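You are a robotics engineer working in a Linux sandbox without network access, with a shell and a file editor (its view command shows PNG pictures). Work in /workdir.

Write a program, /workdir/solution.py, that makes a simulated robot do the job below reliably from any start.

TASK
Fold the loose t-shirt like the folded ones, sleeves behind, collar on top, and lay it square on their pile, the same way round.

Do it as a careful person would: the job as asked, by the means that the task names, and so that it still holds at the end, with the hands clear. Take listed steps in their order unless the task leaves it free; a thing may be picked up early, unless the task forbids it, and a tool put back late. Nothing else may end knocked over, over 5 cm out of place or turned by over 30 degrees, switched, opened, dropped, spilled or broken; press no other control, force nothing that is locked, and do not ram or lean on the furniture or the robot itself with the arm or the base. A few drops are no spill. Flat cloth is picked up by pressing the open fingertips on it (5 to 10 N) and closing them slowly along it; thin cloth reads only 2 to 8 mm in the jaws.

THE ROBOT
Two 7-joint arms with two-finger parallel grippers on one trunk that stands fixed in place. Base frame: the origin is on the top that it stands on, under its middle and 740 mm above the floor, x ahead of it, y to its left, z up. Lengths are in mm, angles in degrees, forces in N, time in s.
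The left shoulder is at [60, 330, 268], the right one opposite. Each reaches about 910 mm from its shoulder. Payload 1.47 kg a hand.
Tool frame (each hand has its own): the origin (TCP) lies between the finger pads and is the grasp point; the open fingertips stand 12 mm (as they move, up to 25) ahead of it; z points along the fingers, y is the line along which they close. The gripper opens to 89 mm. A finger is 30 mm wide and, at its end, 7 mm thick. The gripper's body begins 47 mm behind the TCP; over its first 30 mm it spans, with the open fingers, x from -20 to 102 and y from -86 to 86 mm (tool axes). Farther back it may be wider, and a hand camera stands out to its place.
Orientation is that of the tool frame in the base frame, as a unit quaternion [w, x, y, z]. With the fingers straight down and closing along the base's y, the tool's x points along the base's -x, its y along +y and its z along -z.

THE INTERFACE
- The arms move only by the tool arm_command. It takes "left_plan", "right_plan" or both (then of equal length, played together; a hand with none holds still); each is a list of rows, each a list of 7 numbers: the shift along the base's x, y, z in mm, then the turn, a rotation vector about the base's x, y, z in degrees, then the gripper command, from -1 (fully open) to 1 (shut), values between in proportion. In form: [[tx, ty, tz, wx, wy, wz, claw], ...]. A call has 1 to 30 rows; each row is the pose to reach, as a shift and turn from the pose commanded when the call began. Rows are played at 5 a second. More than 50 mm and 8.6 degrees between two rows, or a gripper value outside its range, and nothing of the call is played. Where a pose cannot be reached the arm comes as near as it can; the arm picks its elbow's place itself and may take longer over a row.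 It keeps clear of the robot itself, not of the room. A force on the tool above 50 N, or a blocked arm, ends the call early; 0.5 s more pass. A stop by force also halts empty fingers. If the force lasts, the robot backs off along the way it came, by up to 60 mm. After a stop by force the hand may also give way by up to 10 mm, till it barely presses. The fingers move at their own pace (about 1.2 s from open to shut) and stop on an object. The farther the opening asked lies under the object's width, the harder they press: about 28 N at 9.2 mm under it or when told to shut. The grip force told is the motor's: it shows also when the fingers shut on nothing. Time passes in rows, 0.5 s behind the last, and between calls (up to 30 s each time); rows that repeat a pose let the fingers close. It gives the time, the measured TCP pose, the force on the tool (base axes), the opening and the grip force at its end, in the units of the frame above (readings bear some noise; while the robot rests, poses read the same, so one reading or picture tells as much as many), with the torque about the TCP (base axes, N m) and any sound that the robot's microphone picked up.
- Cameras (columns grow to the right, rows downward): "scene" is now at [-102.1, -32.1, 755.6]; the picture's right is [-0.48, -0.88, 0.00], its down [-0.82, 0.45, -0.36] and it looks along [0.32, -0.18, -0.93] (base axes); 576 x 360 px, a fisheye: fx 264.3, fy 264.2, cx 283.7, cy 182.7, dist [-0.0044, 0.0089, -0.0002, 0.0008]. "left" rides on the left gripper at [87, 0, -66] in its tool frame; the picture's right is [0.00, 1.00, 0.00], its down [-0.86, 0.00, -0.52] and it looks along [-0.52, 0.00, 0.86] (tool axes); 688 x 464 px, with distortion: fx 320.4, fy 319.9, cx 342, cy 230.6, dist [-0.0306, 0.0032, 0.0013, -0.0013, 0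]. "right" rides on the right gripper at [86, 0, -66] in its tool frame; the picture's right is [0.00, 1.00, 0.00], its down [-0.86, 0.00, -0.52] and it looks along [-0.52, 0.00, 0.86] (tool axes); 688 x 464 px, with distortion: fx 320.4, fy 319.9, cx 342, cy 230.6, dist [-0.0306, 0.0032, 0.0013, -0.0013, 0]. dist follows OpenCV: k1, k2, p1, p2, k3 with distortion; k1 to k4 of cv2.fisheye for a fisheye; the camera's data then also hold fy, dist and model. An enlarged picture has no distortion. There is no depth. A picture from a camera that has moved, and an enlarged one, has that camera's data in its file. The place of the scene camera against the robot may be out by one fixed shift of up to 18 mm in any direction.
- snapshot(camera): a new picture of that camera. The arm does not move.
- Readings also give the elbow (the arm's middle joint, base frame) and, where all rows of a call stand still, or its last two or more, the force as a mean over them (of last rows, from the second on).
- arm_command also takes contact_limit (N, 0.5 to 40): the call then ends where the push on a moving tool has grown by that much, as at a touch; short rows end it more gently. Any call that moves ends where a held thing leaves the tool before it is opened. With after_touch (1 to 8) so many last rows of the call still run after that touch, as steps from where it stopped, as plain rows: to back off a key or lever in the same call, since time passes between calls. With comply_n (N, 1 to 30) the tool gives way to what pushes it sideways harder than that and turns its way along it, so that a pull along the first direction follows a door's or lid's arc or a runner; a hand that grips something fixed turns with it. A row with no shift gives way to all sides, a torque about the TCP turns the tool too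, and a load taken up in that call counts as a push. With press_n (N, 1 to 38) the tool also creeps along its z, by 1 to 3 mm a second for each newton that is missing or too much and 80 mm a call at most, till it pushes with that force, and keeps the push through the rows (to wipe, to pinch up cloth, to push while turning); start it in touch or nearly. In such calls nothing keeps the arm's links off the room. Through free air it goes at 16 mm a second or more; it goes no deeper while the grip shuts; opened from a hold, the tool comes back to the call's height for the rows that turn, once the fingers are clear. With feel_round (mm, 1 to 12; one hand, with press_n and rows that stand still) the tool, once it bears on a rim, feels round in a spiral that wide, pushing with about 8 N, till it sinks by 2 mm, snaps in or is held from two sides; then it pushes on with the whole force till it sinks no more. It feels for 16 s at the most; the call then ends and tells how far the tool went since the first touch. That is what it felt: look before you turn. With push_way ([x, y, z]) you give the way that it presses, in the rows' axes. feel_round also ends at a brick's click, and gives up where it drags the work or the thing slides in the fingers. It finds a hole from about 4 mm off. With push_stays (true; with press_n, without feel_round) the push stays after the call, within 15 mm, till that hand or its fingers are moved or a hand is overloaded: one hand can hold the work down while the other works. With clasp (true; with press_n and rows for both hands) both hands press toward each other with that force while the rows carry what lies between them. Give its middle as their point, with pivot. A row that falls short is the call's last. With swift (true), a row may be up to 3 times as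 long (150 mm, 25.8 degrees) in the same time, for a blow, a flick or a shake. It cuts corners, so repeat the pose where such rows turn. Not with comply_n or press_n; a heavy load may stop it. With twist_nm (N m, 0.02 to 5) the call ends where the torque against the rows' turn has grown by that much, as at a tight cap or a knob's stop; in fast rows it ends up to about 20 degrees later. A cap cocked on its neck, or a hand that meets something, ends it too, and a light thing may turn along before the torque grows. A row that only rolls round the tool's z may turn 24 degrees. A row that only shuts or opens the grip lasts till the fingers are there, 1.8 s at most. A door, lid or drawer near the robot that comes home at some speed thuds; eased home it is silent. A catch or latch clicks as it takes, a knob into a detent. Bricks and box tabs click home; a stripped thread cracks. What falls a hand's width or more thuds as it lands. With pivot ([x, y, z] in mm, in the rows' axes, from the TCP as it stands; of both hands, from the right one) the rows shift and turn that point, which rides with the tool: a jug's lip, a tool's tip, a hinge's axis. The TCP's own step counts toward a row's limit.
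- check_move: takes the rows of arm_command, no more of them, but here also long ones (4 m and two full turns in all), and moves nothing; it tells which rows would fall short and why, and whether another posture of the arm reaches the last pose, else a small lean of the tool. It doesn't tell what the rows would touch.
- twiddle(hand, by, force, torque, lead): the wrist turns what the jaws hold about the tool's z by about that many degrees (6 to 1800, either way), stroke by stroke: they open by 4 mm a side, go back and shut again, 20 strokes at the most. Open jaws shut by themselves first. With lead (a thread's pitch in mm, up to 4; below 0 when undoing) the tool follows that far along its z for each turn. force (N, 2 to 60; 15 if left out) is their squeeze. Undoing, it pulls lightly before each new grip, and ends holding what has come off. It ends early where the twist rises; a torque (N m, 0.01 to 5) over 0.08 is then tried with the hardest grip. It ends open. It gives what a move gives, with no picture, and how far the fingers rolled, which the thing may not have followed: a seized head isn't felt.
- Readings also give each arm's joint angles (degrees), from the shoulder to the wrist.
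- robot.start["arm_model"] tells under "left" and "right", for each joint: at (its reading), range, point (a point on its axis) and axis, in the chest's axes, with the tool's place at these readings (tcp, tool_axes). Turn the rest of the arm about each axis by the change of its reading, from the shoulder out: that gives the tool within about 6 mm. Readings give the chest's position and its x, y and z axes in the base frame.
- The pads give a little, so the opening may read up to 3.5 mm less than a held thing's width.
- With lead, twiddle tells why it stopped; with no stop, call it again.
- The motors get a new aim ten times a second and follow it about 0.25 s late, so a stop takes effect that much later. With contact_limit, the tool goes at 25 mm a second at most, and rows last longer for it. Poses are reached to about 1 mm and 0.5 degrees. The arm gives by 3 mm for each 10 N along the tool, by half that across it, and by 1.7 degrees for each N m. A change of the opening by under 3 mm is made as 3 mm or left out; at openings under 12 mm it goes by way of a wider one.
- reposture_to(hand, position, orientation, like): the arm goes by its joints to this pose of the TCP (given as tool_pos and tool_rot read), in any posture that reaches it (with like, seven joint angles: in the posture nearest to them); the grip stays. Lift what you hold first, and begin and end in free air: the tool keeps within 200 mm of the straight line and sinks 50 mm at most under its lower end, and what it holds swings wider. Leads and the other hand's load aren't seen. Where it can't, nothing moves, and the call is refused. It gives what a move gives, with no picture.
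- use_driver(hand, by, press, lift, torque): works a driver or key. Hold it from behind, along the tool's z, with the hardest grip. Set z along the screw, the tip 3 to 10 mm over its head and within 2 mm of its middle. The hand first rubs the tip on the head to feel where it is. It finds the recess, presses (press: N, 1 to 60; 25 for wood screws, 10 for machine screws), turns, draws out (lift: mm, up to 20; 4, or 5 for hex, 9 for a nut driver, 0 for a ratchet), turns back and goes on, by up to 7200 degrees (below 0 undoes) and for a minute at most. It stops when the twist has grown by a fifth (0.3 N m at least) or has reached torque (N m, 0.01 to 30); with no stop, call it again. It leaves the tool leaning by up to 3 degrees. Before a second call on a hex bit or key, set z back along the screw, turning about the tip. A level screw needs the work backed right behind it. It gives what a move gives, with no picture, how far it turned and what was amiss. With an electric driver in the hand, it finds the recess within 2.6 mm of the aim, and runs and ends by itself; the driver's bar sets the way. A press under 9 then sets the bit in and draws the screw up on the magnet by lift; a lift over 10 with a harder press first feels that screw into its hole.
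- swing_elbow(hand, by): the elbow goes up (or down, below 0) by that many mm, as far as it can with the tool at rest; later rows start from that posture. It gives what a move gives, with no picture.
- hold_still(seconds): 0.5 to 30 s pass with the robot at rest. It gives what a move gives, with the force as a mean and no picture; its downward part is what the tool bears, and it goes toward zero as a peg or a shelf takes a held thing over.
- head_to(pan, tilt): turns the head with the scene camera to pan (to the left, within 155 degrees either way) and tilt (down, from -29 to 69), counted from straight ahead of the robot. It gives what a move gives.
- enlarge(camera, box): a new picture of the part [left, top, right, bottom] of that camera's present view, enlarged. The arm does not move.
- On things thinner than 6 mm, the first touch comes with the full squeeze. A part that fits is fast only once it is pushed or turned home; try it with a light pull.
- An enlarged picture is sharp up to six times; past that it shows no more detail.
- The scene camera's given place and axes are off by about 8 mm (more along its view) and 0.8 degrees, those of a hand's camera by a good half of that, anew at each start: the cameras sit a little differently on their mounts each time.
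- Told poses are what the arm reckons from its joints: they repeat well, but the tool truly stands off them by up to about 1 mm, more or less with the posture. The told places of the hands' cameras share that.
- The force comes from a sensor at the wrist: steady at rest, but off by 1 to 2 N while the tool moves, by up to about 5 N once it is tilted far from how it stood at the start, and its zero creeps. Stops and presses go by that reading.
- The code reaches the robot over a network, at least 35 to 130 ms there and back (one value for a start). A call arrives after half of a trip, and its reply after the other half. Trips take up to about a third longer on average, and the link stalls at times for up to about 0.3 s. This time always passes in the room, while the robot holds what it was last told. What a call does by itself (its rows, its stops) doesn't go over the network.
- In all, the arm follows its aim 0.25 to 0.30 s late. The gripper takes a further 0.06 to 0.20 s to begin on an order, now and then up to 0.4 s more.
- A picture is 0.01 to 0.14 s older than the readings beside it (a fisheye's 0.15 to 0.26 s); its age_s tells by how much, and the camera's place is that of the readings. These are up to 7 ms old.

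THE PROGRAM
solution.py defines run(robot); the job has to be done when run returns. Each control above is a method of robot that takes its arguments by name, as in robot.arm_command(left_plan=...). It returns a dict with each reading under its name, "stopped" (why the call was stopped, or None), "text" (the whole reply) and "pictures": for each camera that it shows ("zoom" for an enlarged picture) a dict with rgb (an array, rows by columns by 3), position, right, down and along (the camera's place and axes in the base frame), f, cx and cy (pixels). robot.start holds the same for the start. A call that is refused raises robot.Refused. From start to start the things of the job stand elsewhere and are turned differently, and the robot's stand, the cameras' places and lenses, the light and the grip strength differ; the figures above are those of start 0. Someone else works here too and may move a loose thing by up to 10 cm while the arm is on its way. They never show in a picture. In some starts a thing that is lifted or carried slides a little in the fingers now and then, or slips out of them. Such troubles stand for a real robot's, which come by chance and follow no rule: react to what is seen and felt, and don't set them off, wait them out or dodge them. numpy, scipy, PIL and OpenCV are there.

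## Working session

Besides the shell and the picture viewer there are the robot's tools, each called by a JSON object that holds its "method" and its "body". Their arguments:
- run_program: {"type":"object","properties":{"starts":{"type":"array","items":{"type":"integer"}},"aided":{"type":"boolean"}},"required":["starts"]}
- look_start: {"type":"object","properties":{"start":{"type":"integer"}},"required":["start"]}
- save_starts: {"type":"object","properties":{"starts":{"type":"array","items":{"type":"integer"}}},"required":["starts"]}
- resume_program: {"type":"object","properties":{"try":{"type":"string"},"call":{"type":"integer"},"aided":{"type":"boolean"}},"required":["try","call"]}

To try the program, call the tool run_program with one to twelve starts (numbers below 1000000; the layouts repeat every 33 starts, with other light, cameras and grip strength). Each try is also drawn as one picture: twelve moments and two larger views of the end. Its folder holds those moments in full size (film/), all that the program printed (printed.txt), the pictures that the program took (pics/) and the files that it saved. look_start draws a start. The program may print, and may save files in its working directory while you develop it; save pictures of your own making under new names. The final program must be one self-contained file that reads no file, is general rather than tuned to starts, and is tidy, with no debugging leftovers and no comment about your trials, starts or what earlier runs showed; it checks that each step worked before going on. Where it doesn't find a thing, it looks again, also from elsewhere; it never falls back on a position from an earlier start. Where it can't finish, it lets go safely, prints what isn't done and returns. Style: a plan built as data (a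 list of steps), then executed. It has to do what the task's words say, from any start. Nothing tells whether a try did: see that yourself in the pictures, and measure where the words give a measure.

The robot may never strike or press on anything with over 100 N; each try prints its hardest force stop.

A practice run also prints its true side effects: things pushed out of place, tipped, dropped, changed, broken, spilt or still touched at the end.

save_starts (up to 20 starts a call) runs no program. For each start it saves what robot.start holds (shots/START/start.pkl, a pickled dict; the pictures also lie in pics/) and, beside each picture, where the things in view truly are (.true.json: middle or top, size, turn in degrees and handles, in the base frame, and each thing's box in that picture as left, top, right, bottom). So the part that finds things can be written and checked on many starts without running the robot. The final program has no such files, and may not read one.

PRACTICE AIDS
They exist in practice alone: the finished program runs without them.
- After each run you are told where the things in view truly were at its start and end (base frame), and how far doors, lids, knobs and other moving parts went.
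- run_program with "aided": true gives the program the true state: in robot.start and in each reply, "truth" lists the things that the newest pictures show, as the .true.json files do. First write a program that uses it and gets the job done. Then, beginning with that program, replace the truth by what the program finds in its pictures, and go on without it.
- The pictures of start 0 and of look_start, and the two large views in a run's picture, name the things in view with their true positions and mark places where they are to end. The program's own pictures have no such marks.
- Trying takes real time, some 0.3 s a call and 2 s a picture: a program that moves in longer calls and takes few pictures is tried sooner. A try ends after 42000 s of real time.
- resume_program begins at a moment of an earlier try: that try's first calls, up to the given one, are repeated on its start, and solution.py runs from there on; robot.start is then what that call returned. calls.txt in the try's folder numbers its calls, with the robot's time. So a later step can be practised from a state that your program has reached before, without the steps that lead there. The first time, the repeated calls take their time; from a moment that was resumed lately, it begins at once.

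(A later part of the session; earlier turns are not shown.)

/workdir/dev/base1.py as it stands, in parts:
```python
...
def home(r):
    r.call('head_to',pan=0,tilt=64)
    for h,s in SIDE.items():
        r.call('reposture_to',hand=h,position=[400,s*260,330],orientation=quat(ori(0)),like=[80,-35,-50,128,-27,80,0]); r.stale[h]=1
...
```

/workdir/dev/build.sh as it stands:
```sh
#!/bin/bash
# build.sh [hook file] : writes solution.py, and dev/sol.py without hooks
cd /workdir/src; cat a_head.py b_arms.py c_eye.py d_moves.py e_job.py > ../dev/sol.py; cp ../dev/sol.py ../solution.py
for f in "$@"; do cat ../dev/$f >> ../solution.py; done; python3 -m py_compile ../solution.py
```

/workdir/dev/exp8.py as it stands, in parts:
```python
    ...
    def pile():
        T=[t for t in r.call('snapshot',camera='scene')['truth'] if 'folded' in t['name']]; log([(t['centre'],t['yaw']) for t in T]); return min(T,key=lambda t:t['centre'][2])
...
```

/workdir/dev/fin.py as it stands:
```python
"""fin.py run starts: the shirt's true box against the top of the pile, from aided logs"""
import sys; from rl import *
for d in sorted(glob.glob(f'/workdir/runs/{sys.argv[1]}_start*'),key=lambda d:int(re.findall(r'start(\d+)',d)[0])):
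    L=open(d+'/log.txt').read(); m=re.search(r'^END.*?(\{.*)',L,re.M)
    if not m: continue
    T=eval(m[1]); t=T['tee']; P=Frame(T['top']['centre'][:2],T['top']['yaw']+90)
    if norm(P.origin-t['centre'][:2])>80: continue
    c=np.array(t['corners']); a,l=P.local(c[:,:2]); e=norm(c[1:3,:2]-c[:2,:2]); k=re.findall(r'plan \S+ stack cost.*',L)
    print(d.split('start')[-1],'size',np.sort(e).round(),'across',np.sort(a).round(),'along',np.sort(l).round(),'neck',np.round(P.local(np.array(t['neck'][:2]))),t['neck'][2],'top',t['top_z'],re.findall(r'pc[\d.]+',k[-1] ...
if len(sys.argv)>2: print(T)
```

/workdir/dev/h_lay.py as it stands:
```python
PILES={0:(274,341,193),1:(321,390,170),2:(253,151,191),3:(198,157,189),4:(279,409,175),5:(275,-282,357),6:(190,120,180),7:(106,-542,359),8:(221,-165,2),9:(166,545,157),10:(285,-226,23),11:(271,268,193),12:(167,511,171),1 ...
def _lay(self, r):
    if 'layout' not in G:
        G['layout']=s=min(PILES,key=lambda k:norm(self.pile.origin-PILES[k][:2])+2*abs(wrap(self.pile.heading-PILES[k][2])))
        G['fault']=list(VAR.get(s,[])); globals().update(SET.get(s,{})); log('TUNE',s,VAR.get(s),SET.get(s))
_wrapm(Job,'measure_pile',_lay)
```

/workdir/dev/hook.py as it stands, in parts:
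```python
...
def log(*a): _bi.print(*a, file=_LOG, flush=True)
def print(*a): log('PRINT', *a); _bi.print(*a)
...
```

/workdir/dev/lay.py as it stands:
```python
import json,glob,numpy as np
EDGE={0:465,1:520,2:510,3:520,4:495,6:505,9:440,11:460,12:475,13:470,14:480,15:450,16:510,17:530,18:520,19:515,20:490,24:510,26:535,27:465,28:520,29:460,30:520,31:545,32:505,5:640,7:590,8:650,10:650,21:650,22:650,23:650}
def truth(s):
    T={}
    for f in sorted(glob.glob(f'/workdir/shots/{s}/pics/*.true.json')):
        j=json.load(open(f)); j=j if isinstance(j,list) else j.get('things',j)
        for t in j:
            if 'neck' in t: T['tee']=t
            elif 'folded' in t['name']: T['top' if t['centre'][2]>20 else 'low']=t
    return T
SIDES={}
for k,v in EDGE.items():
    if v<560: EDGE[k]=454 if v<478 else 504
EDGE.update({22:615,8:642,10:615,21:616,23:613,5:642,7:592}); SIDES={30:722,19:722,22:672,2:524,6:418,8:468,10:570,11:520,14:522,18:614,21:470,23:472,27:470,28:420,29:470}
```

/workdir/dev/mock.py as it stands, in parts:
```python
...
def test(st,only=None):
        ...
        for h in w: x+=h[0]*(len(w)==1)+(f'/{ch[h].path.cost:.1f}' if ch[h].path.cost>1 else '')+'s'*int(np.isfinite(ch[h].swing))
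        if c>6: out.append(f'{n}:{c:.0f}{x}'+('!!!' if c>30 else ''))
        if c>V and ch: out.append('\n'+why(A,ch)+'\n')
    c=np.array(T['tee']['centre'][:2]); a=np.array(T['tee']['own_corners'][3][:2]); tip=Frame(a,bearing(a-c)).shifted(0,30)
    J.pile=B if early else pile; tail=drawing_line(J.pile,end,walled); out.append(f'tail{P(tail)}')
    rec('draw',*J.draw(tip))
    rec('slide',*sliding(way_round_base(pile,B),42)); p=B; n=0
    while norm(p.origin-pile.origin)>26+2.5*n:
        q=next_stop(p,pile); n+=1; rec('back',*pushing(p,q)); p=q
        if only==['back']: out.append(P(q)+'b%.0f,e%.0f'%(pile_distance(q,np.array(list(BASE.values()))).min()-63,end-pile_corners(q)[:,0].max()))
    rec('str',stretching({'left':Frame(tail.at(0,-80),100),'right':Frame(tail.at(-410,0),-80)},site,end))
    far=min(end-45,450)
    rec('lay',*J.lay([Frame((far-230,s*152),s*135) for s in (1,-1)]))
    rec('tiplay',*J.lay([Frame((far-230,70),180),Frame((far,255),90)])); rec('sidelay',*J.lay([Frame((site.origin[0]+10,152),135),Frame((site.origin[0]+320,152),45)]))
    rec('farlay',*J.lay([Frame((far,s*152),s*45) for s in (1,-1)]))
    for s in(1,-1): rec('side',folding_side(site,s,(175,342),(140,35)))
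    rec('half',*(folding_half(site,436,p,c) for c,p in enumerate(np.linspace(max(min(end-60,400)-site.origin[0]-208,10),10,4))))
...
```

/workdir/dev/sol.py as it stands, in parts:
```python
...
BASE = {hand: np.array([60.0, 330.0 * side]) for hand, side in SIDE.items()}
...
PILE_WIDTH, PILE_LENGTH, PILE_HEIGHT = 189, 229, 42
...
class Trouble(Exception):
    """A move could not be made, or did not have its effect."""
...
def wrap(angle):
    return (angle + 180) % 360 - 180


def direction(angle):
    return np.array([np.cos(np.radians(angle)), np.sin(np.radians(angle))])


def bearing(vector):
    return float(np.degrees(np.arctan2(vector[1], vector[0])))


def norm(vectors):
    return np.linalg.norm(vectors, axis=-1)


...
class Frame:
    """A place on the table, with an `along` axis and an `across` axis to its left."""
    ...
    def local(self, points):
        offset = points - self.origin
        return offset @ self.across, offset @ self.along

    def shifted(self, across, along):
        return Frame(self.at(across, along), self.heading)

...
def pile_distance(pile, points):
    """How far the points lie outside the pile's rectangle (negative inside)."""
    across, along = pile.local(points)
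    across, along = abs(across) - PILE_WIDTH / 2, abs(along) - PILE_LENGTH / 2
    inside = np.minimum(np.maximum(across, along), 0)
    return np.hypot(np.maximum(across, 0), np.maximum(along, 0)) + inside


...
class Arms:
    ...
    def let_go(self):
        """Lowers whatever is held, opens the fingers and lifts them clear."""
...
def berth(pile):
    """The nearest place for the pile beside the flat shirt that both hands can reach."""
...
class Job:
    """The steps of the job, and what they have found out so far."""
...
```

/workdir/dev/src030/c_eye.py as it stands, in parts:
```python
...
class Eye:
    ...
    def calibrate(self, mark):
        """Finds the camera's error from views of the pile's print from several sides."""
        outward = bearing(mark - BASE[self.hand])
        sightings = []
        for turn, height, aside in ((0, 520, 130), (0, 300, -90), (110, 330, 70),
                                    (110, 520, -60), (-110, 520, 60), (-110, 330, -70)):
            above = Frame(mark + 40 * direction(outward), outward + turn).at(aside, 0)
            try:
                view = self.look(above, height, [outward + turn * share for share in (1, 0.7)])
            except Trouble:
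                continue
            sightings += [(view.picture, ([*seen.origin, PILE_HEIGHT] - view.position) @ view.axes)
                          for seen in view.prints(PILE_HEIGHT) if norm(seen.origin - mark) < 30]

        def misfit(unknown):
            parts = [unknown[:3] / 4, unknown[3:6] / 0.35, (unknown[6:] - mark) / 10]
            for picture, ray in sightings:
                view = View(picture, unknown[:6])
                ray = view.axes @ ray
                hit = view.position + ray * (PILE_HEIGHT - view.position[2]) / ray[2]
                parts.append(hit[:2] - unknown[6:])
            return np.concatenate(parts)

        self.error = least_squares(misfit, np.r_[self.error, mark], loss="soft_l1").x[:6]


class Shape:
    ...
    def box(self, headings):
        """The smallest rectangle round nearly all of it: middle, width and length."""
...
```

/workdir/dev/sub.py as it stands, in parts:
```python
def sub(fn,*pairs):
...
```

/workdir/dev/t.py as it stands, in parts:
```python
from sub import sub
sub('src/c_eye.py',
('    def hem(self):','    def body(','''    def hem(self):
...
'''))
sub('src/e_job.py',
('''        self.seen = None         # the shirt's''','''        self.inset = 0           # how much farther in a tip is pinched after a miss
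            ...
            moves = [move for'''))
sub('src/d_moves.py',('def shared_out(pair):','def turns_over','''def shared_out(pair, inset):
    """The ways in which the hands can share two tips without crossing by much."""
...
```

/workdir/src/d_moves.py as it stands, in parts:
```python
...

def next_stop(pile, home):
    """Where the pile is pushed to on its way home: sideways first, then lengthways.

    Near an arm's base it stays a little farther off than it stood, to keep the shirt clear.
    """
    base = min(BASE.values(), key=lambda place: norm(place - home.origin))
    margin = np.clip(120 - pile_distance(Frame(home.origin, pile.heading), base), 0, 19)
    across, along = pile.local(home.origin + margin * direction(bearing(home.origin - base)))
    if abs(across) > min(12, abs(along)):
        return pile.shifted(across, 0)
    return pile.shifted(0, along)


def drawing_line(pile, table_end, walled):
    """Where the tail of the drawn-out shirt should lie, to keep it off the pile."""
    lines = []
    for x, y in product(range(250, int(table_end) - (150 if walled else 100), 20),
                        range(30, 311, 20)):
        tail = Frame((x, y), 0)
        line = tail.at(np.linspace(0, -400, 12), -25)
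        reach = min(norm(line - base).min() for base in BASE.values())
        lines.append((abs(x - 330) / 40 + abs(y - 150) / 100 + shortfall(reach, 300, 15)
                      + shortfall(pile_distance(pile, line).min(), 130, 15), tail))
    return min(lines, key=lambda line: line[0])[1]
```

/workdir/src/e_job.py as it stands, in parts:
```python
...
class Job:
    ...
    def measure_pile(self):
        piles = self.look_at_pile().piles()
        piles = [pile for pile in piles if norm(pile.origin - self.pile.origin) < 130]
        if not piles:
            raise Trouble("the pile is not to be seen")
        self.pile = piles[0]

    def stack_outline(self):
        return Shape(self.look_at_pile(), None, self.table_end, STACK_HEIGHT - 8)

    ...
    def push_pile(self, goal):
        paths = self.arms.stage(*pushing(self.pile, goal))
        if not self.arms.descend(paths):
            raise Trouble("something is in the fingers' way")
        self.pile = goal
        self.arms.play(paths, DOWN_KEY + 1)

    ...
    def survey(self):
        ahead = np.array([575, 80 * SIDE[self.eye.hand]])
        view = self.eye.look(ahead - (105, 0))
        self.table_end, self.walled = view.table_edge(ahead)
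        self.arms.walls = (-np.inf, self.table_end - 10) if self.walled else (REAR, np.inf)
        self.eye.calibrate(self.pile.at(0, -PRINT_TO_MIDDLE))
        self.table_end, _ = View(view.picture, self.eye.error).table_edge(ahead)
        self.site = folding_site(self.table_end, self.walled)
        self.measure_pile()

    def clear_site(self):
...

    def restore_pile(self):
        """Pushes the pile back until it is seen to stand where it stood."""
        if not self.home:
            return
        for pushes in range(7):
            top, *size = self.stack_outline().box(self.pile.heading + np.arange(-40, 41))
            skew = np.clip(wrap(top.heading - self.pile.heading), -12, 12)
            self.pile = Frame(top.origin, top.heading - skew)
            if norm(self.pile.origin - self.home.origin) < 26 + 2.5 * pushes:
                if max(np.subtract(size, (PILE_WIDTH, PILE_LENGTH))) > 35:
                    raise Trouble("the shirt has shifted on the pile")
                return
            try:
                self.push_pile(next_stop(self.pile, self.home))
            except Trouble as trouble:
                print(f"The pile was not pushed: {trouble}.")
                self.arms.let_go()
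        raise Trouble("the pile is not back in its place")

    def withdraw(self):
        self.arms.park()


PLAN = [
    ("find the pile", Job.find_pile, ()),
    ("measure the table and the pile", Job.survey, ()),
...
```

View /workdir/view/a.png

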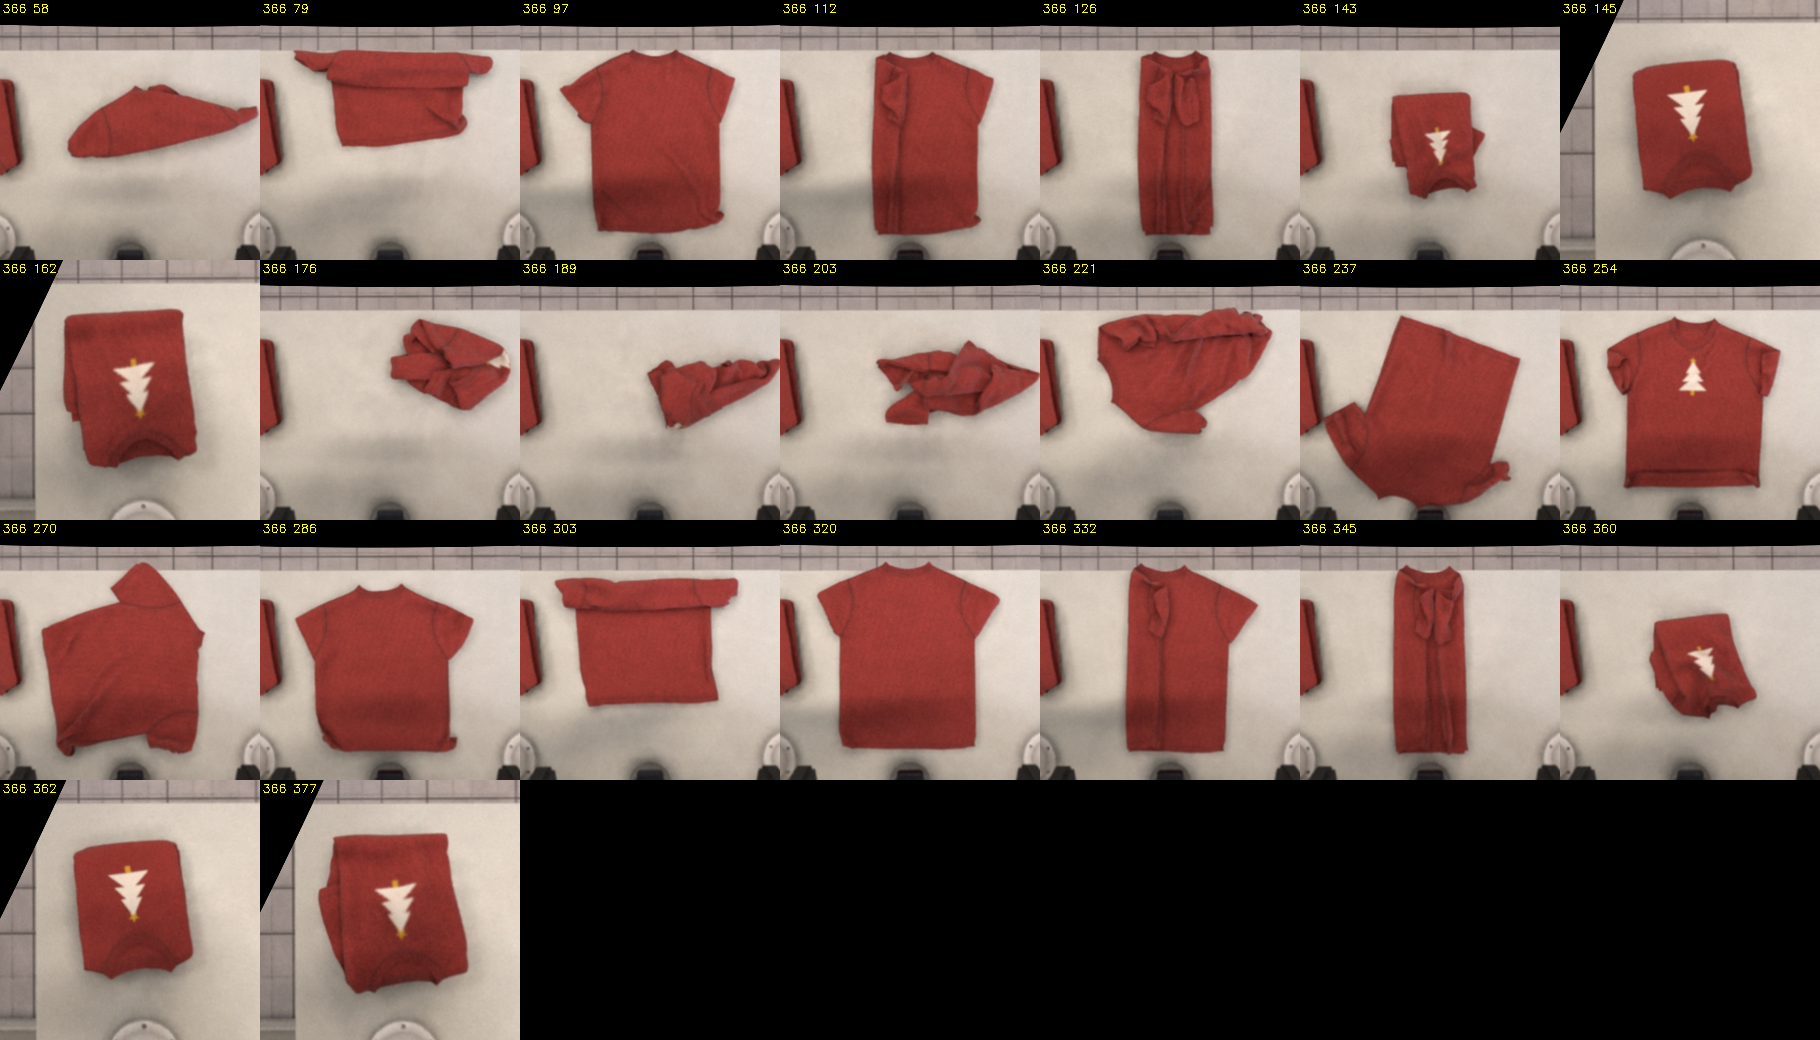

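```bash
cd /workdir/dev; python3 - <<'EOF'
from sub import sub
sub('src/c_eye.py',
("if norm(seen.origin - mark) < 30]","if norm(seen.origin - mark) < 60]"),
("""        self.error = least_squares(misfit, np.r_[self.error, mark], loss="soft_l1").x[:6]
""","""        fit = least_squares(misfit, np.r_[self.error, mark], loss="soft_l1")
        if len(sightings) < 3 or abs(fit.fun[8:]).max() > 4:
            raise Trouble("the views of the pile do not agree")
        self.error = fit.x[:6]
"""))
sub('src/e_job.py',
("        self.eye.calibrate(self.pile.at","        self.measure_pile()\n        self.eye.calibrate(self.pile.at"),
("    def restore_pile(self):","    def withdraw",'''    def restore_pile(self):
        """Pushes the pile back until it is seen to stand where it stood.

        The shirt hides the pile's foot, so that is reckoned from the pushes, as far as the
        shirt's outline bears it out.
        """
        if not self.home:
            return
        for pushes in range(7):
            top, *size = self.stack_outline().box(self.pile.heading + np.arange(-40, 41))
            self.pile = Frame(top.origin + np.clip(self.pile.origin - top.origin, -14, 14),
                              top.heading + np.clip(wrap(self.pile.heading - top.heading), -12, 12))
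            if norm(top.origin - self.home.origin) < 26 + 2.5 * pushes:
                if max(np.subtract(size, (PILE_WIDTH, PILE_LENGTH))) > 35:
                    raise Trouble("the shirt has shifted on the pile")
                return
            shift = next_push(Frame(top.origin, self.pile.heading), self.home, 12 + 3 * pushes)
            try:
                self.push_pile(self.pile.shifted(*shift))
            except Trouble as trouble:
                print(f"The pile was not pushed: {trouble}.")
                self.arms.let_go()
        raise Trouble("the pile is not back in its place")

'''))
sub('src/d_moves.py',
("def next_stop(pile, home):","def drawing_line",'''def next_push(pile, home, tolerance):
    """The pile's next shift toward home: across, unless that is within tolerance, then along.

    Near an arm's base it stays a little farther off than it stood, to keep the shirt clear.
    """
    base = min(BASE.values(), key=lambda place: norm(place - home.origin))
    margin = np.clip(120 - pile_distance(Frame(home.origin, pile.heading), base), 0, 19)
    across, along = pile.local(home.origin + margin * direction(bearing(home.origin - base)))
    return (across, 0) if abs(across) > min(tolerance, abs(along)) else (0, along)


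'''))
sub('dev/mock.py',("q=next_stop(p,pile)","q=p.shifted(*next_push(p,pile,12+3*n))"))
EOF
bash build.sh; cat > rs.py <<'EOF'
import sys; from rl import *
exec(open('h_lay.py').readline())
for d in sorted(glob.glob('/workdir/runs/031_start*')+glob.glob('/workdir/runs/028_start*')):
    L=open(d+'/log.txt').read()
    if 'STEP put the pile back' not in L: continue
    H=PILES[int(d[-3:])%33]; R=L.split('STEP put the pile back')[1]; out=[]
    for m,t in re.findall(r' SHAPE m(\d+).*\n FULL (.*)',R)[:4]:
        S,_=pk(f'{d}/m{int(m):02d}.pkl'); T=eval(t); B,w,l=S.box(H[2]+np.arange(-40,41,2))
        out.append('%s top%s low%s'%(np.round(B.origin).astype(int),np.round(T['top']['centre'][:2]-B.origin).astype(int),np.round(T['low']['centre'][:2]-B.origin).astype(int)))
    print(d[14:],H,*out,'off %.0f'%norm(B.origin-H[:2]))
EOF
python3 rs.py
```

```text
Traceback (most recent call last):
  File "/workdir/dev/rs.py", line 10, in <module>
    print(d[14:],H,*out,'off %.0f'%norm(B.origin-H[:2]))
                                        ^
NameError: name 'B' is not defined
```

```bash
cd /workdir/dev; sed -i "s/    print(d\[14:\],H/    if out: print(d[14:],H/" rs.py; python3 rs.py; python3 fin.py 031 | cut -c1-150; grep -h NEAT ../runs/031_start*/log.txt | awk 'NF>10'; python3 ends.py 031
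```

```text
028_start268 (279, 409, 175) [318 389] top[-4  1] low[-3  2] [297 390] top[-5  1] low[-3  2] off 26
028_start269 (275, -282, 357) [ 311 -337] top[ 4 -4] low[ 2 -4] [ 302 -285] top[ 4 -3] low[4 1] off 28
028_start274 (285, -226, 23) [ 310 -353] top[4 0] low[4 9] [ 289 -233] top[ 5 -1] low[4 7] off 8
028_start277 (185, 550, 160) [321 389] top[-6  4] low[-4  6] [339 519] top[ -24 -126] low[ -22 -124] [203 539] top[ 112 -146] low[ 114 -144] off 21
028_start279 (169, 523, 198) [319 390] top[-5  2] low[-5 -5] [296 535] top[-4  2] low[  18 -150] [190 516] top[-4  2] low[ 124 -131] off 22
028_start282 (275, 258, 152) [320 358] top[-5  1] low[-3 -1] [317 262] top[-4 -1] low[-2  0] [289 255] top[-4  0] low[-2 -1] off 14
028_start285 (217, -117, 27) [ 306 -365] top[9 5] low[ 8 14] [ 256 -121] top[8 5] low[ 7 12] [ 227 -128] top[9 5] low[10 12] off 15
028_start286 (273, -402, 347) [ 314 -388] top[ 1 -3] low[-1 -5] [ 294 -385] top[ 0 -3] low[ 1 -6] off 27
028_start291 (266, 210, 200) [317 353] top[-3 -1] low[-3 -9] [334 227] top[-3 -1] low[-3 -9] [281 221] top[-3 -1] low[-3 -8] off 18
031_start337 (106, -542, 359) [ 307 -389] top[ 7 -2] low[5 0] [ 306 -542] top[ 6 -1] low[  6 153] [ 107 -546] top[ 7 -2] low[205 157] off 4
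031_start338 (221, -165, 2) [ 309 -340] top[ 6 -1] low[4 3] [ 299 -157] top[ 6 -1] low[5 4] [ 239 -154] top[ 4 -2] low[7 1] off 21
031_start342 (167, 511, 171) [314 390] top[0 1] low[1 3] [328 500] top[0 1] low[1 4] [179 520] top[-1  2] low[0 4] off 15
031_start368 (275, -282, 357) [ 308 -339] top[ 6 -4] low[ 4 -4] [ 306 -283] top[ 6 -3] low[ 4 -2] [ 296 -279] top[ 6 -4] low[ 7 -5] off 21
031_start371 (221, -165, 2) [ 309 -341] top[ 6 -2] low[4 2] [ 296 -155] top[ 5 -2] low[4 4] [ 238 -154] top[ 4 -2] low[7 2] off 20
031_start374 (271, 268, 193) [317 353] top[-3 -3] low[ -3 -10] [332 279] top[-2 -3] low[ -1 -10] [332 279] top[-2 -3] low[ -1 -10] [332 279] top[-2 -3] low[ -1 -10] off 62
031_start375 (167, 511, 171) [317 382] top[-4 10] low[-4 11] [331 497] top[-5  8] low[-4 11] [187 517] top[-5  8] low[-4 11] off 21
031_start378 (169, 523, 198) [319 391] top[-5 -1] low[-5 -9] [295 552] top[-5  0] low[  19 -170] [190 540] top[-5 -1] low[ 124 -158] off 26
031_start383 (212, 513, 167) [322 390] top[-6  3] low[-5  5] [336 502] top[-6  2] low[-5  5] [229 517] top[-7  2] low[-5  5] off 17
031_start392 (216, 169, 188) [320 350] top[-6  0] low[-6 -8] [347 177] top[-6  1] low[-5 -7] [235 169] top[-5  0] low[-5 -8] off 19
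337 size [169. 210.] across [-90. -73.  87.  94.] along [-120. -102.   88.  108.] neck [16. 99.] 43.0 top 78.0 ['pc2.5', 'pc0.8']
338 size [172. 216.] across [-84. -81.  89.  91.] along [-110. -110.   93.  106.] neck [  8. 102.] 43.0 top 77.0 ['pc1.2', 'pc1.2']
342 size [171. 200.] across [-90. -79.  91.  92.] along [-102. -102.   98.  109.] neck [  6. 109.] 43.0 top 75.0 ['pc0.8', 'pc3.5']
368 size [162. 217.] across [-85. -72.  88.  90.] along [-113. -108.   89.  109.] neck [ 19. 100.] 43.0 top 78.0 ['pc1.2', 'pc3.0']
371 size [176. 219.] across [-82. -79.  95.  97.] along [-112. -110.   97.  106.] neck [ 14. 106.] 43.0 top 76.0 ['pc1.2', 'pc1.2']
374 size [191. 209.] across [-104.  -84.   86.   86.] along [-111. -107.  101.  111.] neck [ -9. 112.] 42.0 top 75.0 ['pc2.9', 'pc3.3']
375 size [183. 200.] across [-85. -75.  96.  99.] along [-111. -110.   90.   99.] neck [ 12. 104.] 43.0 top 81.0 ['pc0.4', 'pc3.2']
378 size [175. 211.] across [-88. -83.  91.  92.] along [-107. -105.   96.  104.] neck [  7. 106.] 43.0 top 74.0 ['pc1.6', 'pc3.3']
383 size [175. 202.] across [-87. -84.  81.  87.] along [-113. -112.   90.   99.] neck [-0. 98.] 43.0 top 74.0 ['pc1.8', 'pc2.2']
392 size [192. 216.] across [-92. -84.  88.  99.] along [-113. -109.   92.  103.] neck [  4. 106.] 43.0 top 77.0 ['pc1.6', 'pc2.9']
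 NEAT True [10.4  1.  10.8  4.6  1.6 -8.2  5.9  2.8] 0
 NEAT True [ 4.9  0.6  9.   6.3  2.9 -9.4  5.   2.6] 0
 NEAT True [ 5.1  9.3  4.3  5.9 -0.6 10.2  2.5  1.9] 0
 NEAT False [15.9 17.6 22.9  8.5  7.7  8.2  1.5  2.1] 1
 NEAT False [18.7 34.8 24.3  9.  10.1  9.2  0.   4.9] 2
 NEAT True [  8.5   7.   13.    6.3   6.9 -10.1   6.    3.3] 0
 NEAT True [ 7.1 10.3  9.1  6.3  5.7 -3.4  3.3  2.4] 0
 NEAT True [ 17.6   8.9  10.9   4.3 -12.8   5.4   0.6   2.2] 1
 NEAT True [ 9.8 11.8  9.7  8.1  7.8  2.2  4.9  2.5] 0
 NEAT True [6.6 6.5 8.  4.4 0.2 4.8 2.  2.3] 0
 NEAT True [ 5.6  2.4  5.8  4.3 -2.3 -0.4 -0.1  2.1] 0
 NEAT True [ 7.7 10.2 10.7  5.9  0.4  6.3  2.7  2.1] 0Traceback (most recent call last):
  File "/workdir/dev/ends.py", line 6, in <module>
    S=Shape(V,None,700,50); k=S.prints(58)
  File "/workdir/dev/sol.py", line 727, in __init__
    cells, mask, colours = view.cloth(z)
                           ~~~~~~~~~~^^^
  File "/workdir/dev/sol.py", line 628, in cloth
    cells, colours = self.colours(self.position[:2] if middle is None else middle, half, z)
                     ~~~~~~~~~~~~^^^^^^^^^^^^^^^^^^^^^^^^^^^^^^^^^^^^^^^^^^^^^^^^^^^^^^^^^^
  File "/workdir/dev/sol.py", line 617, in colours
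    k1, k2, p1, p2, k3 = picture.get("dist", np.zeros(5))
    ^^^^^^^^^^^^^^^^^^
ValueError: not enough values to unpack (expected 5, got 4)
```

View /workdir/view/a.png

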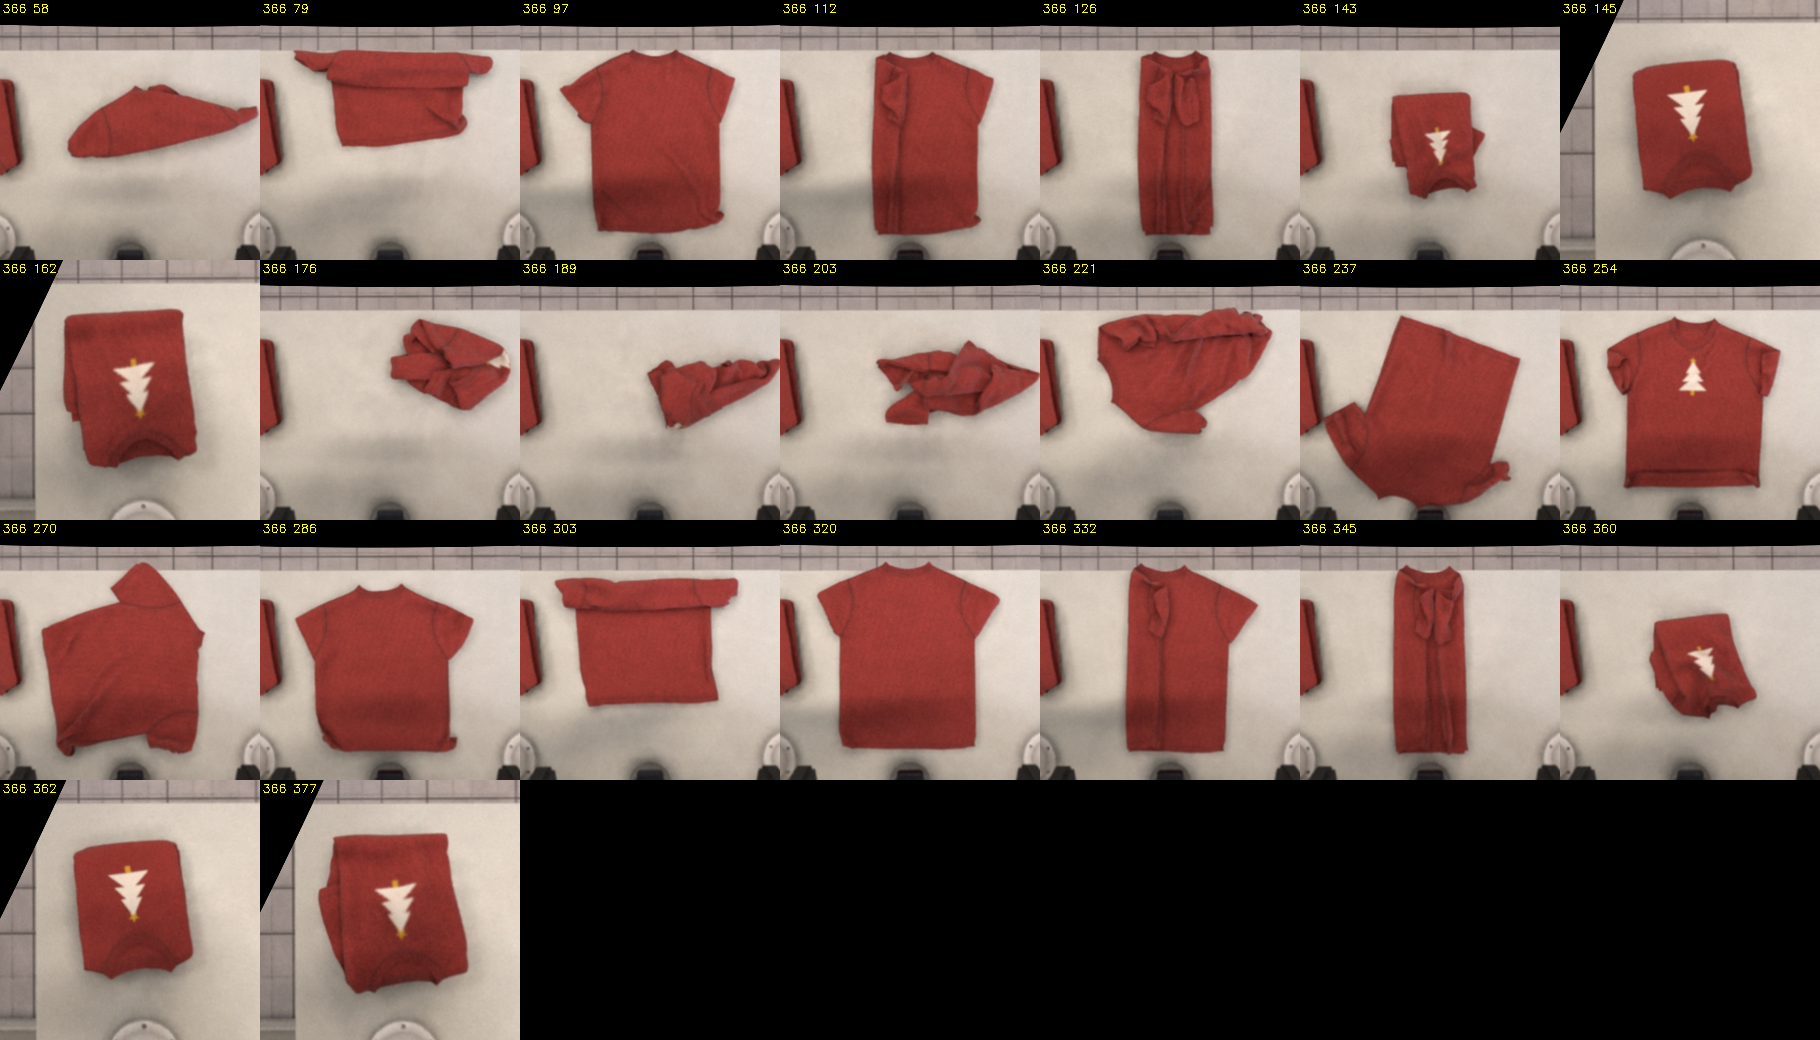

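```bash
cd /workdir/dev; bash build.sh; awk 'length>100' ../solution.py; python3 -m pyflakes ../solution.py 2>&1 | head -3; grep -c "" ../solution.py; timeout 300 python3 mock.py back 11 12 3 | cut -c1-170; python3 - <<'EOF'
# offline walk through restore_pile with a pile whose foot lies behind its outline
import sol,numpy as np,itertools
from sol import *
exec(open('h_lay.py').readline())
worst=[]
for k,(x,y,h) in PILES.items():
  for slack,off in itertools.product((0,8,16,24),((0,0),(8,8),(-8,8),(8,-8),(-8,-8))):
    J=Job.__new__(Job); J.home=Frame((x,y),h); J.pile=berth(J.home); true=dict(p=J.pile.origin.copy(),n=0)
    class O:
        def box(s,hs): return Frame(true['p']+off,J.pile.heading+3),185,225
    J.stack_outline=O
    def push(goal):
        d=direction(bearing(goal.origin-J.pile.origin)); true['p']=true['p']+d*max((goal.origin-true['p'])@d-slack,0); true['n']+=1; J.pile=goal
    J.push_pile=push
    try: J.restore_pile(); ok=True
    except Trouble: ok=False
    worst.append((not ok,round(norm(true['p']-J.home.origin)),true['n'],round(pile_distance(Frame(true['p'],J.pile.heading),np.array(list(BASE.values()))).min()-63),k,slack,off))
print(sorted(worst)[-4:],max(w[2] for w in worst),sorted(worst,key=lambda w:w[3])[:3],sep='\n')
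EOF
```

```text
python3.13: No module named pyflakes
1411
11 (271,268)193>(315,355)188* site(55,0) tail(350,130) (327,268)b78,e0 (289,263)b40,e38
12 (167,511)171>(315,385)172 site(55,0) tail(350,190) (332,506)b112,e-4 (177,527)b54,e151
 3 (198,157)189>(315,355)188* site(84,0) tail(370,130) (342,161)b118,e35 (210,142)b50,e168
[(False, 41, 3, 70, 19, 16, (-8, -8)), (False, 42, 3, 83, 22, 24, (-8, -8)), (False, 43, 5, 78, 5, 24, (-8, -8)), (False, 43, 6, 78, 0, 24, (-8, 8))]
6
[(False, 11, 2, 24, 15, 8, (8, 8)), (False, 14, 2, 27, 8, 8, (8, 8)), (False, 12, 2, 27, 29, 8, (8, -8))]
```

{"method": "run_program", "body": {"starts": [397,399,400,402,405,407,409,410,413,414,415,401]}}

```text
start 397: the program ran to its end; ended at 284 s after 124 calls; force stops 0; side effects: none; picture: runs/032_start397/film.png
truly, at the start (base frame, mm): embroidered red t-shirt middle [230.0, 82.0, 26.0], its own corners (two of the hem, then the upper outer ends) [[214.0, 92.0, 1.0], [236.0, 29.0, 1.0], [251.0, -10.0, 5.0], [179.0, 167.0, 1.0]], the middle of its top edge [209.0, -31.0, 1.0], 23% lying open; folded red t-shirt middle [321.0, 390.0, 31.0], turned 80.0 degrees; folded red t-shirt middle [323.0, 390.0, 10.0], turned 77.0 degrees
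truly, at the end (base frame, mm): embroidered red t-shirt middle [331.0, 383.0, 57.0], its own corners (two of the hem, then the upper outer ends) [[261.0, 371.0, 50.0], [276.0, 392.0, 56.0], [306.0, 466.0, 46.0], [284.0, 360.0, 51.0]], the middle of its top edge [218.0, 395.0, 43.0], 26% lying open; folded red t-shirt middle [321.0, 390.0, 31.0], turned 80.0 degrees; folded red t-shirt middle [323.0, 390.0, 10.0], turned 77.0 degrees
The shirt is folded and lies on the pile.

start 399: the program ran to its end; ended at 318 s after 148 calls; force stops 0; side effects: none; picture: runs/032_start399/film.png
truly, at the start (base frame, mm): embroidered red t-shirt middle [315.0, -132.0, 26.0], its own corners (two of the hem, then the upper outer ends) [[296.0, -128.0, 1.0], [337.0, -180.0, 1.0], [364.0, -213.0, 5.0], [240.0, -68.0, 1.0]], the middle of its top edge [330.0, -246.0, 1.0], 24% lying open; folded red t-shirt middle [198.0, 157.0, 31.0], turned 99.0 degrees; folded red t-shirt middle [198.0, 148.0, 10.0], turned 96.0 degrees
truly, at the end (base frame, mm): embroidered red t-shirt middle [211.0, 148.0, 55.0], its own corners (two of the hem, then the upper outer ends) [[141.0, 116.0, 57.0], [131.0, 183.0, 50.0], [141.0, 195.0, 52.0], [200.0, 66.0, 50.0]], the middle of its top edge [103.0, 118.0, 43.0], 29% lying open; folded red t-shirt middle [201.0, 148.0, 31.0], turned 100.0 degrees; folded red t-shirt middle [202.0, 140.0, 10.0], turned 99.0 degrees
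The shirt is folded and lies on the pile.

start 400: the program ran to its end; ended at 316 s after 147 calls; force stops 0; side effects: none; picture: runs/032_start400/film.png
truly, at the start (base frame, mm): embroidered red t-shirt middle [310.0, 123.0, 26.0], its own corners (two of the hem, then the upper outer ends) [[296.0, 136.0, 1.0], [304.0, 69.0, 1.0], [310.0, 28.0, 5.0], [279.0, 217.0, 1.0]], the middle of its top edge [264.0, 17.0, 1.0], 24% lying open; folded red t-shirt middle [279.0, 409.0, 31.0], turned 85.0 degrees; folded red t-shirt middle [281.0, 410.0, 10.0], turned 82.0 degrees
truly, at the end (base frame, mm): embroidered red t-shirt middle [306.0, 411.0, 58.0], its own corners (two of the hem, then the upper outer ends) [[254.0, 416.0, 63.0], [245.0, 437.0, 50.0], [265.0, 472.0, 51.0], [255.0, 356.0, 53.0]], the middle of its top edge [190.0, 417.0, 43.0], 27% lying open; folded red t-shirt middle [294.0, 409.0, 31.0], turned 85.0 degrees; folded red t-shirt middle [296.0, 411.0, 10.0], turned 82.0 degrees
The shirt is folded and lies on the pile.

start 402: the program ran to its end; ended at 311 s after 148 calls; force stops 0; side effects: none; picture: runs/032_start402/film.png
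truly, at the start (base frame, mm): embroidered red t-shirt middle [303.0, -178.0, 26.0], its own corners (two of the hem, then the upper outer ends) [[289.0, -165.0, 1.0], [297.0, -232.0, 1.0], [302.0, -273.0, 5.0], [273.0, -84.0, 1.0]], the middle of its top edge [256.0, -283.0, 1.0], 24% lying open; folded red t-shirt middle [190.0, 120.0, 31.0], turned 90.0 degrees; folded red t-shirt middle [191.0, 118.0, 10.0], turned 87.0 degrees
truly, at the end (base frame, mm): embroidered red t-shirt middle [198.0, 127.0, 55.0], its own corners (two of the hem, then the upper outer ends) [[140.0, 115.0, 56.0], [147.0, 158.0, 48.0], [125.0, 187.0, 49.0], [149.0, 54.0, 45.0]], the middle of its top edge [74.0, 122.0, 43.0], 30% lying open; folded red t-shirt middle [182.0, 129.0, 31.0], turned 92.0 degrees
The shirt is folded and lies on the pile.

start 405: the program ran to its end; ended at 349 s after 153 calls; force stops 0; side effects: none; picture: runs/032_start405/film.png
truly, at the start (base frame, mm): embroidered red t-shirt middle [182.0, 151.0, 26.0], its own corners (two of the hem, then the upper outer ends) [[163.0, 155.0, 1.0], [204.0, 102.0, 1.0], [230.0, 69.0, 5.0], [107.0, 216.0, 1.0]], the middle of its top edge [196.0, 37.0, 1.0], 24% lying open; folded red t-shirt middle [166.0, 545.0, 31.0], turned 67.0 degrees; folded red t-shirt middle [168.0, 537.0, 10.0], turned 65.0 degrees
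truly, at the end (base frame, mm): embroidered red t-shirt middle [175.0, 542.0, 57.0], its own corners (two of the hem, then the upper outer ends) [[103.0, 536.0, 64.0], [112.0, 577.0, 49.0], [137.0, 595.0, 62.0], [134.0, 479.0, 52.0]], the middle of its top edge [73.0, 571.0, 43.0], 27% lying open
The shirt is folded and lies on the pile.

start 407: the program ran to its end; ended at 316 s after 148 calls; force stops 0; side effects: none; picture: runs/032_start407/film.png
truly, at the start (base frame, mm): embroidered red t-shirt middle [168.0, -120.0, 26.0], its own corners (two of the hem, then the upper outer ends) [[149.0, -116.0, 1.0], [191.0, -168.0, 1.0], [217.0, -201.0, 5.0], [92.0, -56.0, 1.0]], the middle of its top edge [184.0, -234.0, 1.0], 24% lying open
truly, at the end (base frame, mm): embroidered red t-shirt middle [291.0, 272.0, 55.0], its own corners (two of the hem, then the upper outer ends) [[223.0, 228.0, 51.0], [224.0, 274.0, 52.0], [223.0, 333.0, 50.0], [264.0, 189.0, 48.0]], the middle of its top edge [180.0, 250.0, 43.0], 29% lying open; folded red t-shirt middle [283.0, 273.0, 31.0], turned 100.0 degrees; folded red t-shirt middle [284.0, 266.0, 10.0], turned 98.0 degrees
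The shirt is folded and lies on the pile.

start 409: the program ran to its end; ended at 336 s after 150 calls; force stops 0; side effects: none; picture: runs/032_start409/film.png
truly, at the start (base frame, mm): embroidered red t-shirt middle [174.0, 118.0, 26.0], its own corners (two of the hem, then the upper outer ends) [[157.0, 125.0, 1.0], [189.0, 67.0, 1.0], [209.0, 30.0, 5.0], [111.0, 195.0, 1.0]], the middle of its top edge [170.0, 4.0, 1.0], 24% lying open; folded red t-shirt middle [185.0, 550.0, 31.0], turned 70.0 degrees; folded red t-shirt middle [187.0, 543.0, 10.0], turned 67.0 degrees
truly, at the end (base frame, mm): embroidered red t-shirt middle [195.0, 541.0, 55.0], its own corners (two of the hem, then the upper outer ends) [[139.0, 525.0, 53.0], [145.0, 583.0, 49.0], [148.0, 613.0, 50.0], [154.0, 483.0, 54.0]], the middle of its top edge [75.0, 544.0, 43.0], 30% lying open
The shirt is folded and lies on the pile.

start 410: the program ran to its end; ended at 1039 s after 442 calls; force stops 2, the hardest at 110 N; side effects: none; picture: runs/032_start410/film.png
truly, at the start (base frame, mm): embroidered red t-shirt middle [330.0, -102.0, 26.0], its own corners (two of the hem, then the upper outer ends) [[316.0, -90.0, 1.0], [326.0, -156.0, 1.0], [334.0, -197.0, 5.0], [296.0, -10.0, 1.0]], the middle of its top edge [289.0, -209.0, 1.0], 24% lying open; folded red t-shirt middle [259.0, 145.0, 31.0], turned 86.0 degrees; folded red t-shirt middle [260.0, 146.0, 10.0], turned 83.0 degrees
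truly, at the end (base frame, mm): embroidered red t-shirt middle [263.0, 152.0, 57.0], its own corners (two of the hem, then the upper outer ends) [[190.0, 154.0, 52.0], [194.0, 181.0, 46.0], [191.0, 212.0, 55.0], [222.0, 123.0, 51.0]], the middle of its top edge [149.0, 159.0, 42.0], 27% lying open; folded red t-shirt middle [262.0, 158.0, 31.0], turned 88.0 degrees; folded red t-shirt middle [264.0, 158.0, 10.0], turned 86.0 degrees
Setback while trying to fold the shoulders to the hem: the folded shirt does not match the pile.
The shirt was not stretched: stopped in row 1 (right hand): the held thing left the tool; the commanded pose is now the measured one.
The shirt was not hem laid: stopped (right hand): the force on the tool passed its limit at 80 N (the readings are from after the stop); the commanded pose is now the measured one.
The shirt was not hem laid: stopped (right hand): the force on the tool passed its limit at 110 N (the readings are from after the stop) (hand on the other arm); the commanded pose is now the measured one.
The shirt is folded and lies on the pile.

start 413: the program ran to its end; ended at 302 s after 141 calls; force stops 0; side effects: none; picture: runs/032_start413/film.png
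truly, at the start (base frame, mm): embroidered red t-shirt middle [239.0, -104.0, 26.0], its own corners (two of the hem, then the upper outer ends) [[220.0, -106.0, 1.0], [274.0, -144.0, 1.0], [309.0, -168.0, 5.0], [148.0, -64.0, 1.0]], the middle of its top edge [286.0, -209.0, 1.0], 24% lying open; folded red t-shirt middle [318.0, 222.0, 31.0], turned 71.0 degrees; folded red t-shirt middle [320.0, 216.0, 10.0], turned 68.0 degrees
truly, at the end (base frame, mm): embroidered red t-shirt middle [316.0, 229.0, 56.0], its own corners (two of the hem, then the upper outer ends) [[254.0, 202.0, 50.0], [255.0, 243.0, 52.0], [272.0, 307.0, 49.0], [269.0, 162.0, 61.0]], the middle of its top edge [199.0, 234.0, 47.0], 28% lying open
The shirt is folded and lies on the pile.

start 414: the program ran to its end; ended at 378 s after 171 calls; force stops 0; side effects: none; picture: runs/032_start414/film.png
truly, at the start (base frame, mm): embroidered red t-shirt middle [225.0, 26.0, 26.0], its own corners (two of the hem, then the upper outer ends) [[209.0, 36.0, 1.0], [231.0, -27.0, 1.0], [245.0, -67.0, 5.0], [175.0, 112.0, 1.0]], the middle of its top edge [203.0, -86.0, 1.0], 24% lying open; folded red t-shirt middle [275.0, 258.0, 31.0], turned 62.0 degrees; folded red t-shirt middle [277.0, 249.0, 10.0], turned 59.0 degrees
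truly, at the end (base frame, mm): embroidered red t-shirt middle [302.0, 256.0, 55.0], its own corners (two of the hem, then the upper outer ends) [[224.0, 255.0, 52.0], [255.0, 282.0, 54.0], [269.0, 322.0, 53.0], [251.0, 219.0, 59.0]], the middle of its top edge [189.0, 265.0, 43.0], 27% lying open; folded red t-shirt middle [297.0, 264.0, 31.0], turned 80.0 degrees
The shirt is folded and lies on the pile.

start 415: the program ran to its end; ended at 335 s after 151 calls; force stops 0; side effects: none; picture: runs/032_start415/film.png
truly, at the start (base frame, mm): embroidered red t-shirt middle [249.0, 126.0, 26.0], its own corners (two of the hem, then the upper outer ends) [[236.0, 139.0, 1.0], [243.0, 73.0, 1.0], [248.0, 31.0, 5.0], [219.0, 220.0, 1.0]], the middle of its top edge [202.0, 21.0, 1.0], 24% lying open; folded red t-shirt middle [252.0, 482.0, 31.0], turned 85.0 degrees; folded red t-shirt middle [254.0, 484.0, 10.0], turned 82.0 degrees
truly, at the end (base frame, mm): embroidered red t-shirt middle [279.0, 489.0, 56.0], its own corners (two of the hem, then the upper outer ends) [[213.0, 476.0, 49.0], [219.0, 503.0, 53.0], [229.0, 554.0, 51.0], [225.0, 419.0, 58.0]], the middle of its top edge [162.0, 490.0, 43.0], 29% lying open; folded red t-shirt middle [268.0, 496.0, 31.0], turned 84.0 degrees; folded red t-shirt middle [269.0, 498.0, 10.0], turned 82.0 degrees
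The shirt is folded and lies on the pile.

start 401: the program ran to its end; ended at 324 s after 153 calls; force stops 0; side effects: none; picture: runs/032_start401/film.png
truly, at the start (base frame, mm): embroidered red t-shirt middle [197.0, 46.0, 26.0], its own corners (two of the hem, then the upper outer ends) [[215.0, 42.0, 1.0], [173.0, 94.0, 1.0], [146.0, 126.0, 5.0], [273.0, -17.0, 1.0]], the middle of its top edge [179.0, 160.0, 1.0], 24% lying open; folded red t-shirt middle [275.0, -282.0, 31.0], turned -93.0 degrees; folded red t-shirt middle [273.0, -282.0, 10.0], turned -96.0 degrees
truly, at the end (base frame, mm): embroidered red t-shirt middle [292.0, -281.0, 55.0], its own corners (two of the hem, then the upper outer ends) [[359.0, -260.0, 52.0], [326.0, -286.0, 57.0], [339.0, -325.0, 56.0], [320.0, -196.0, 45.0]], the middle of its top edge [415.0, -279.0, 43.0], 29% lying open; folded red t-shirt middle [310.0, -284.0, 31.0], turned -89.0 degrees; folded red t-shirt middle [309.0, -282.0, 10.0], turned -91.0 degrees
The shirt is folded and lies on the pile.
```

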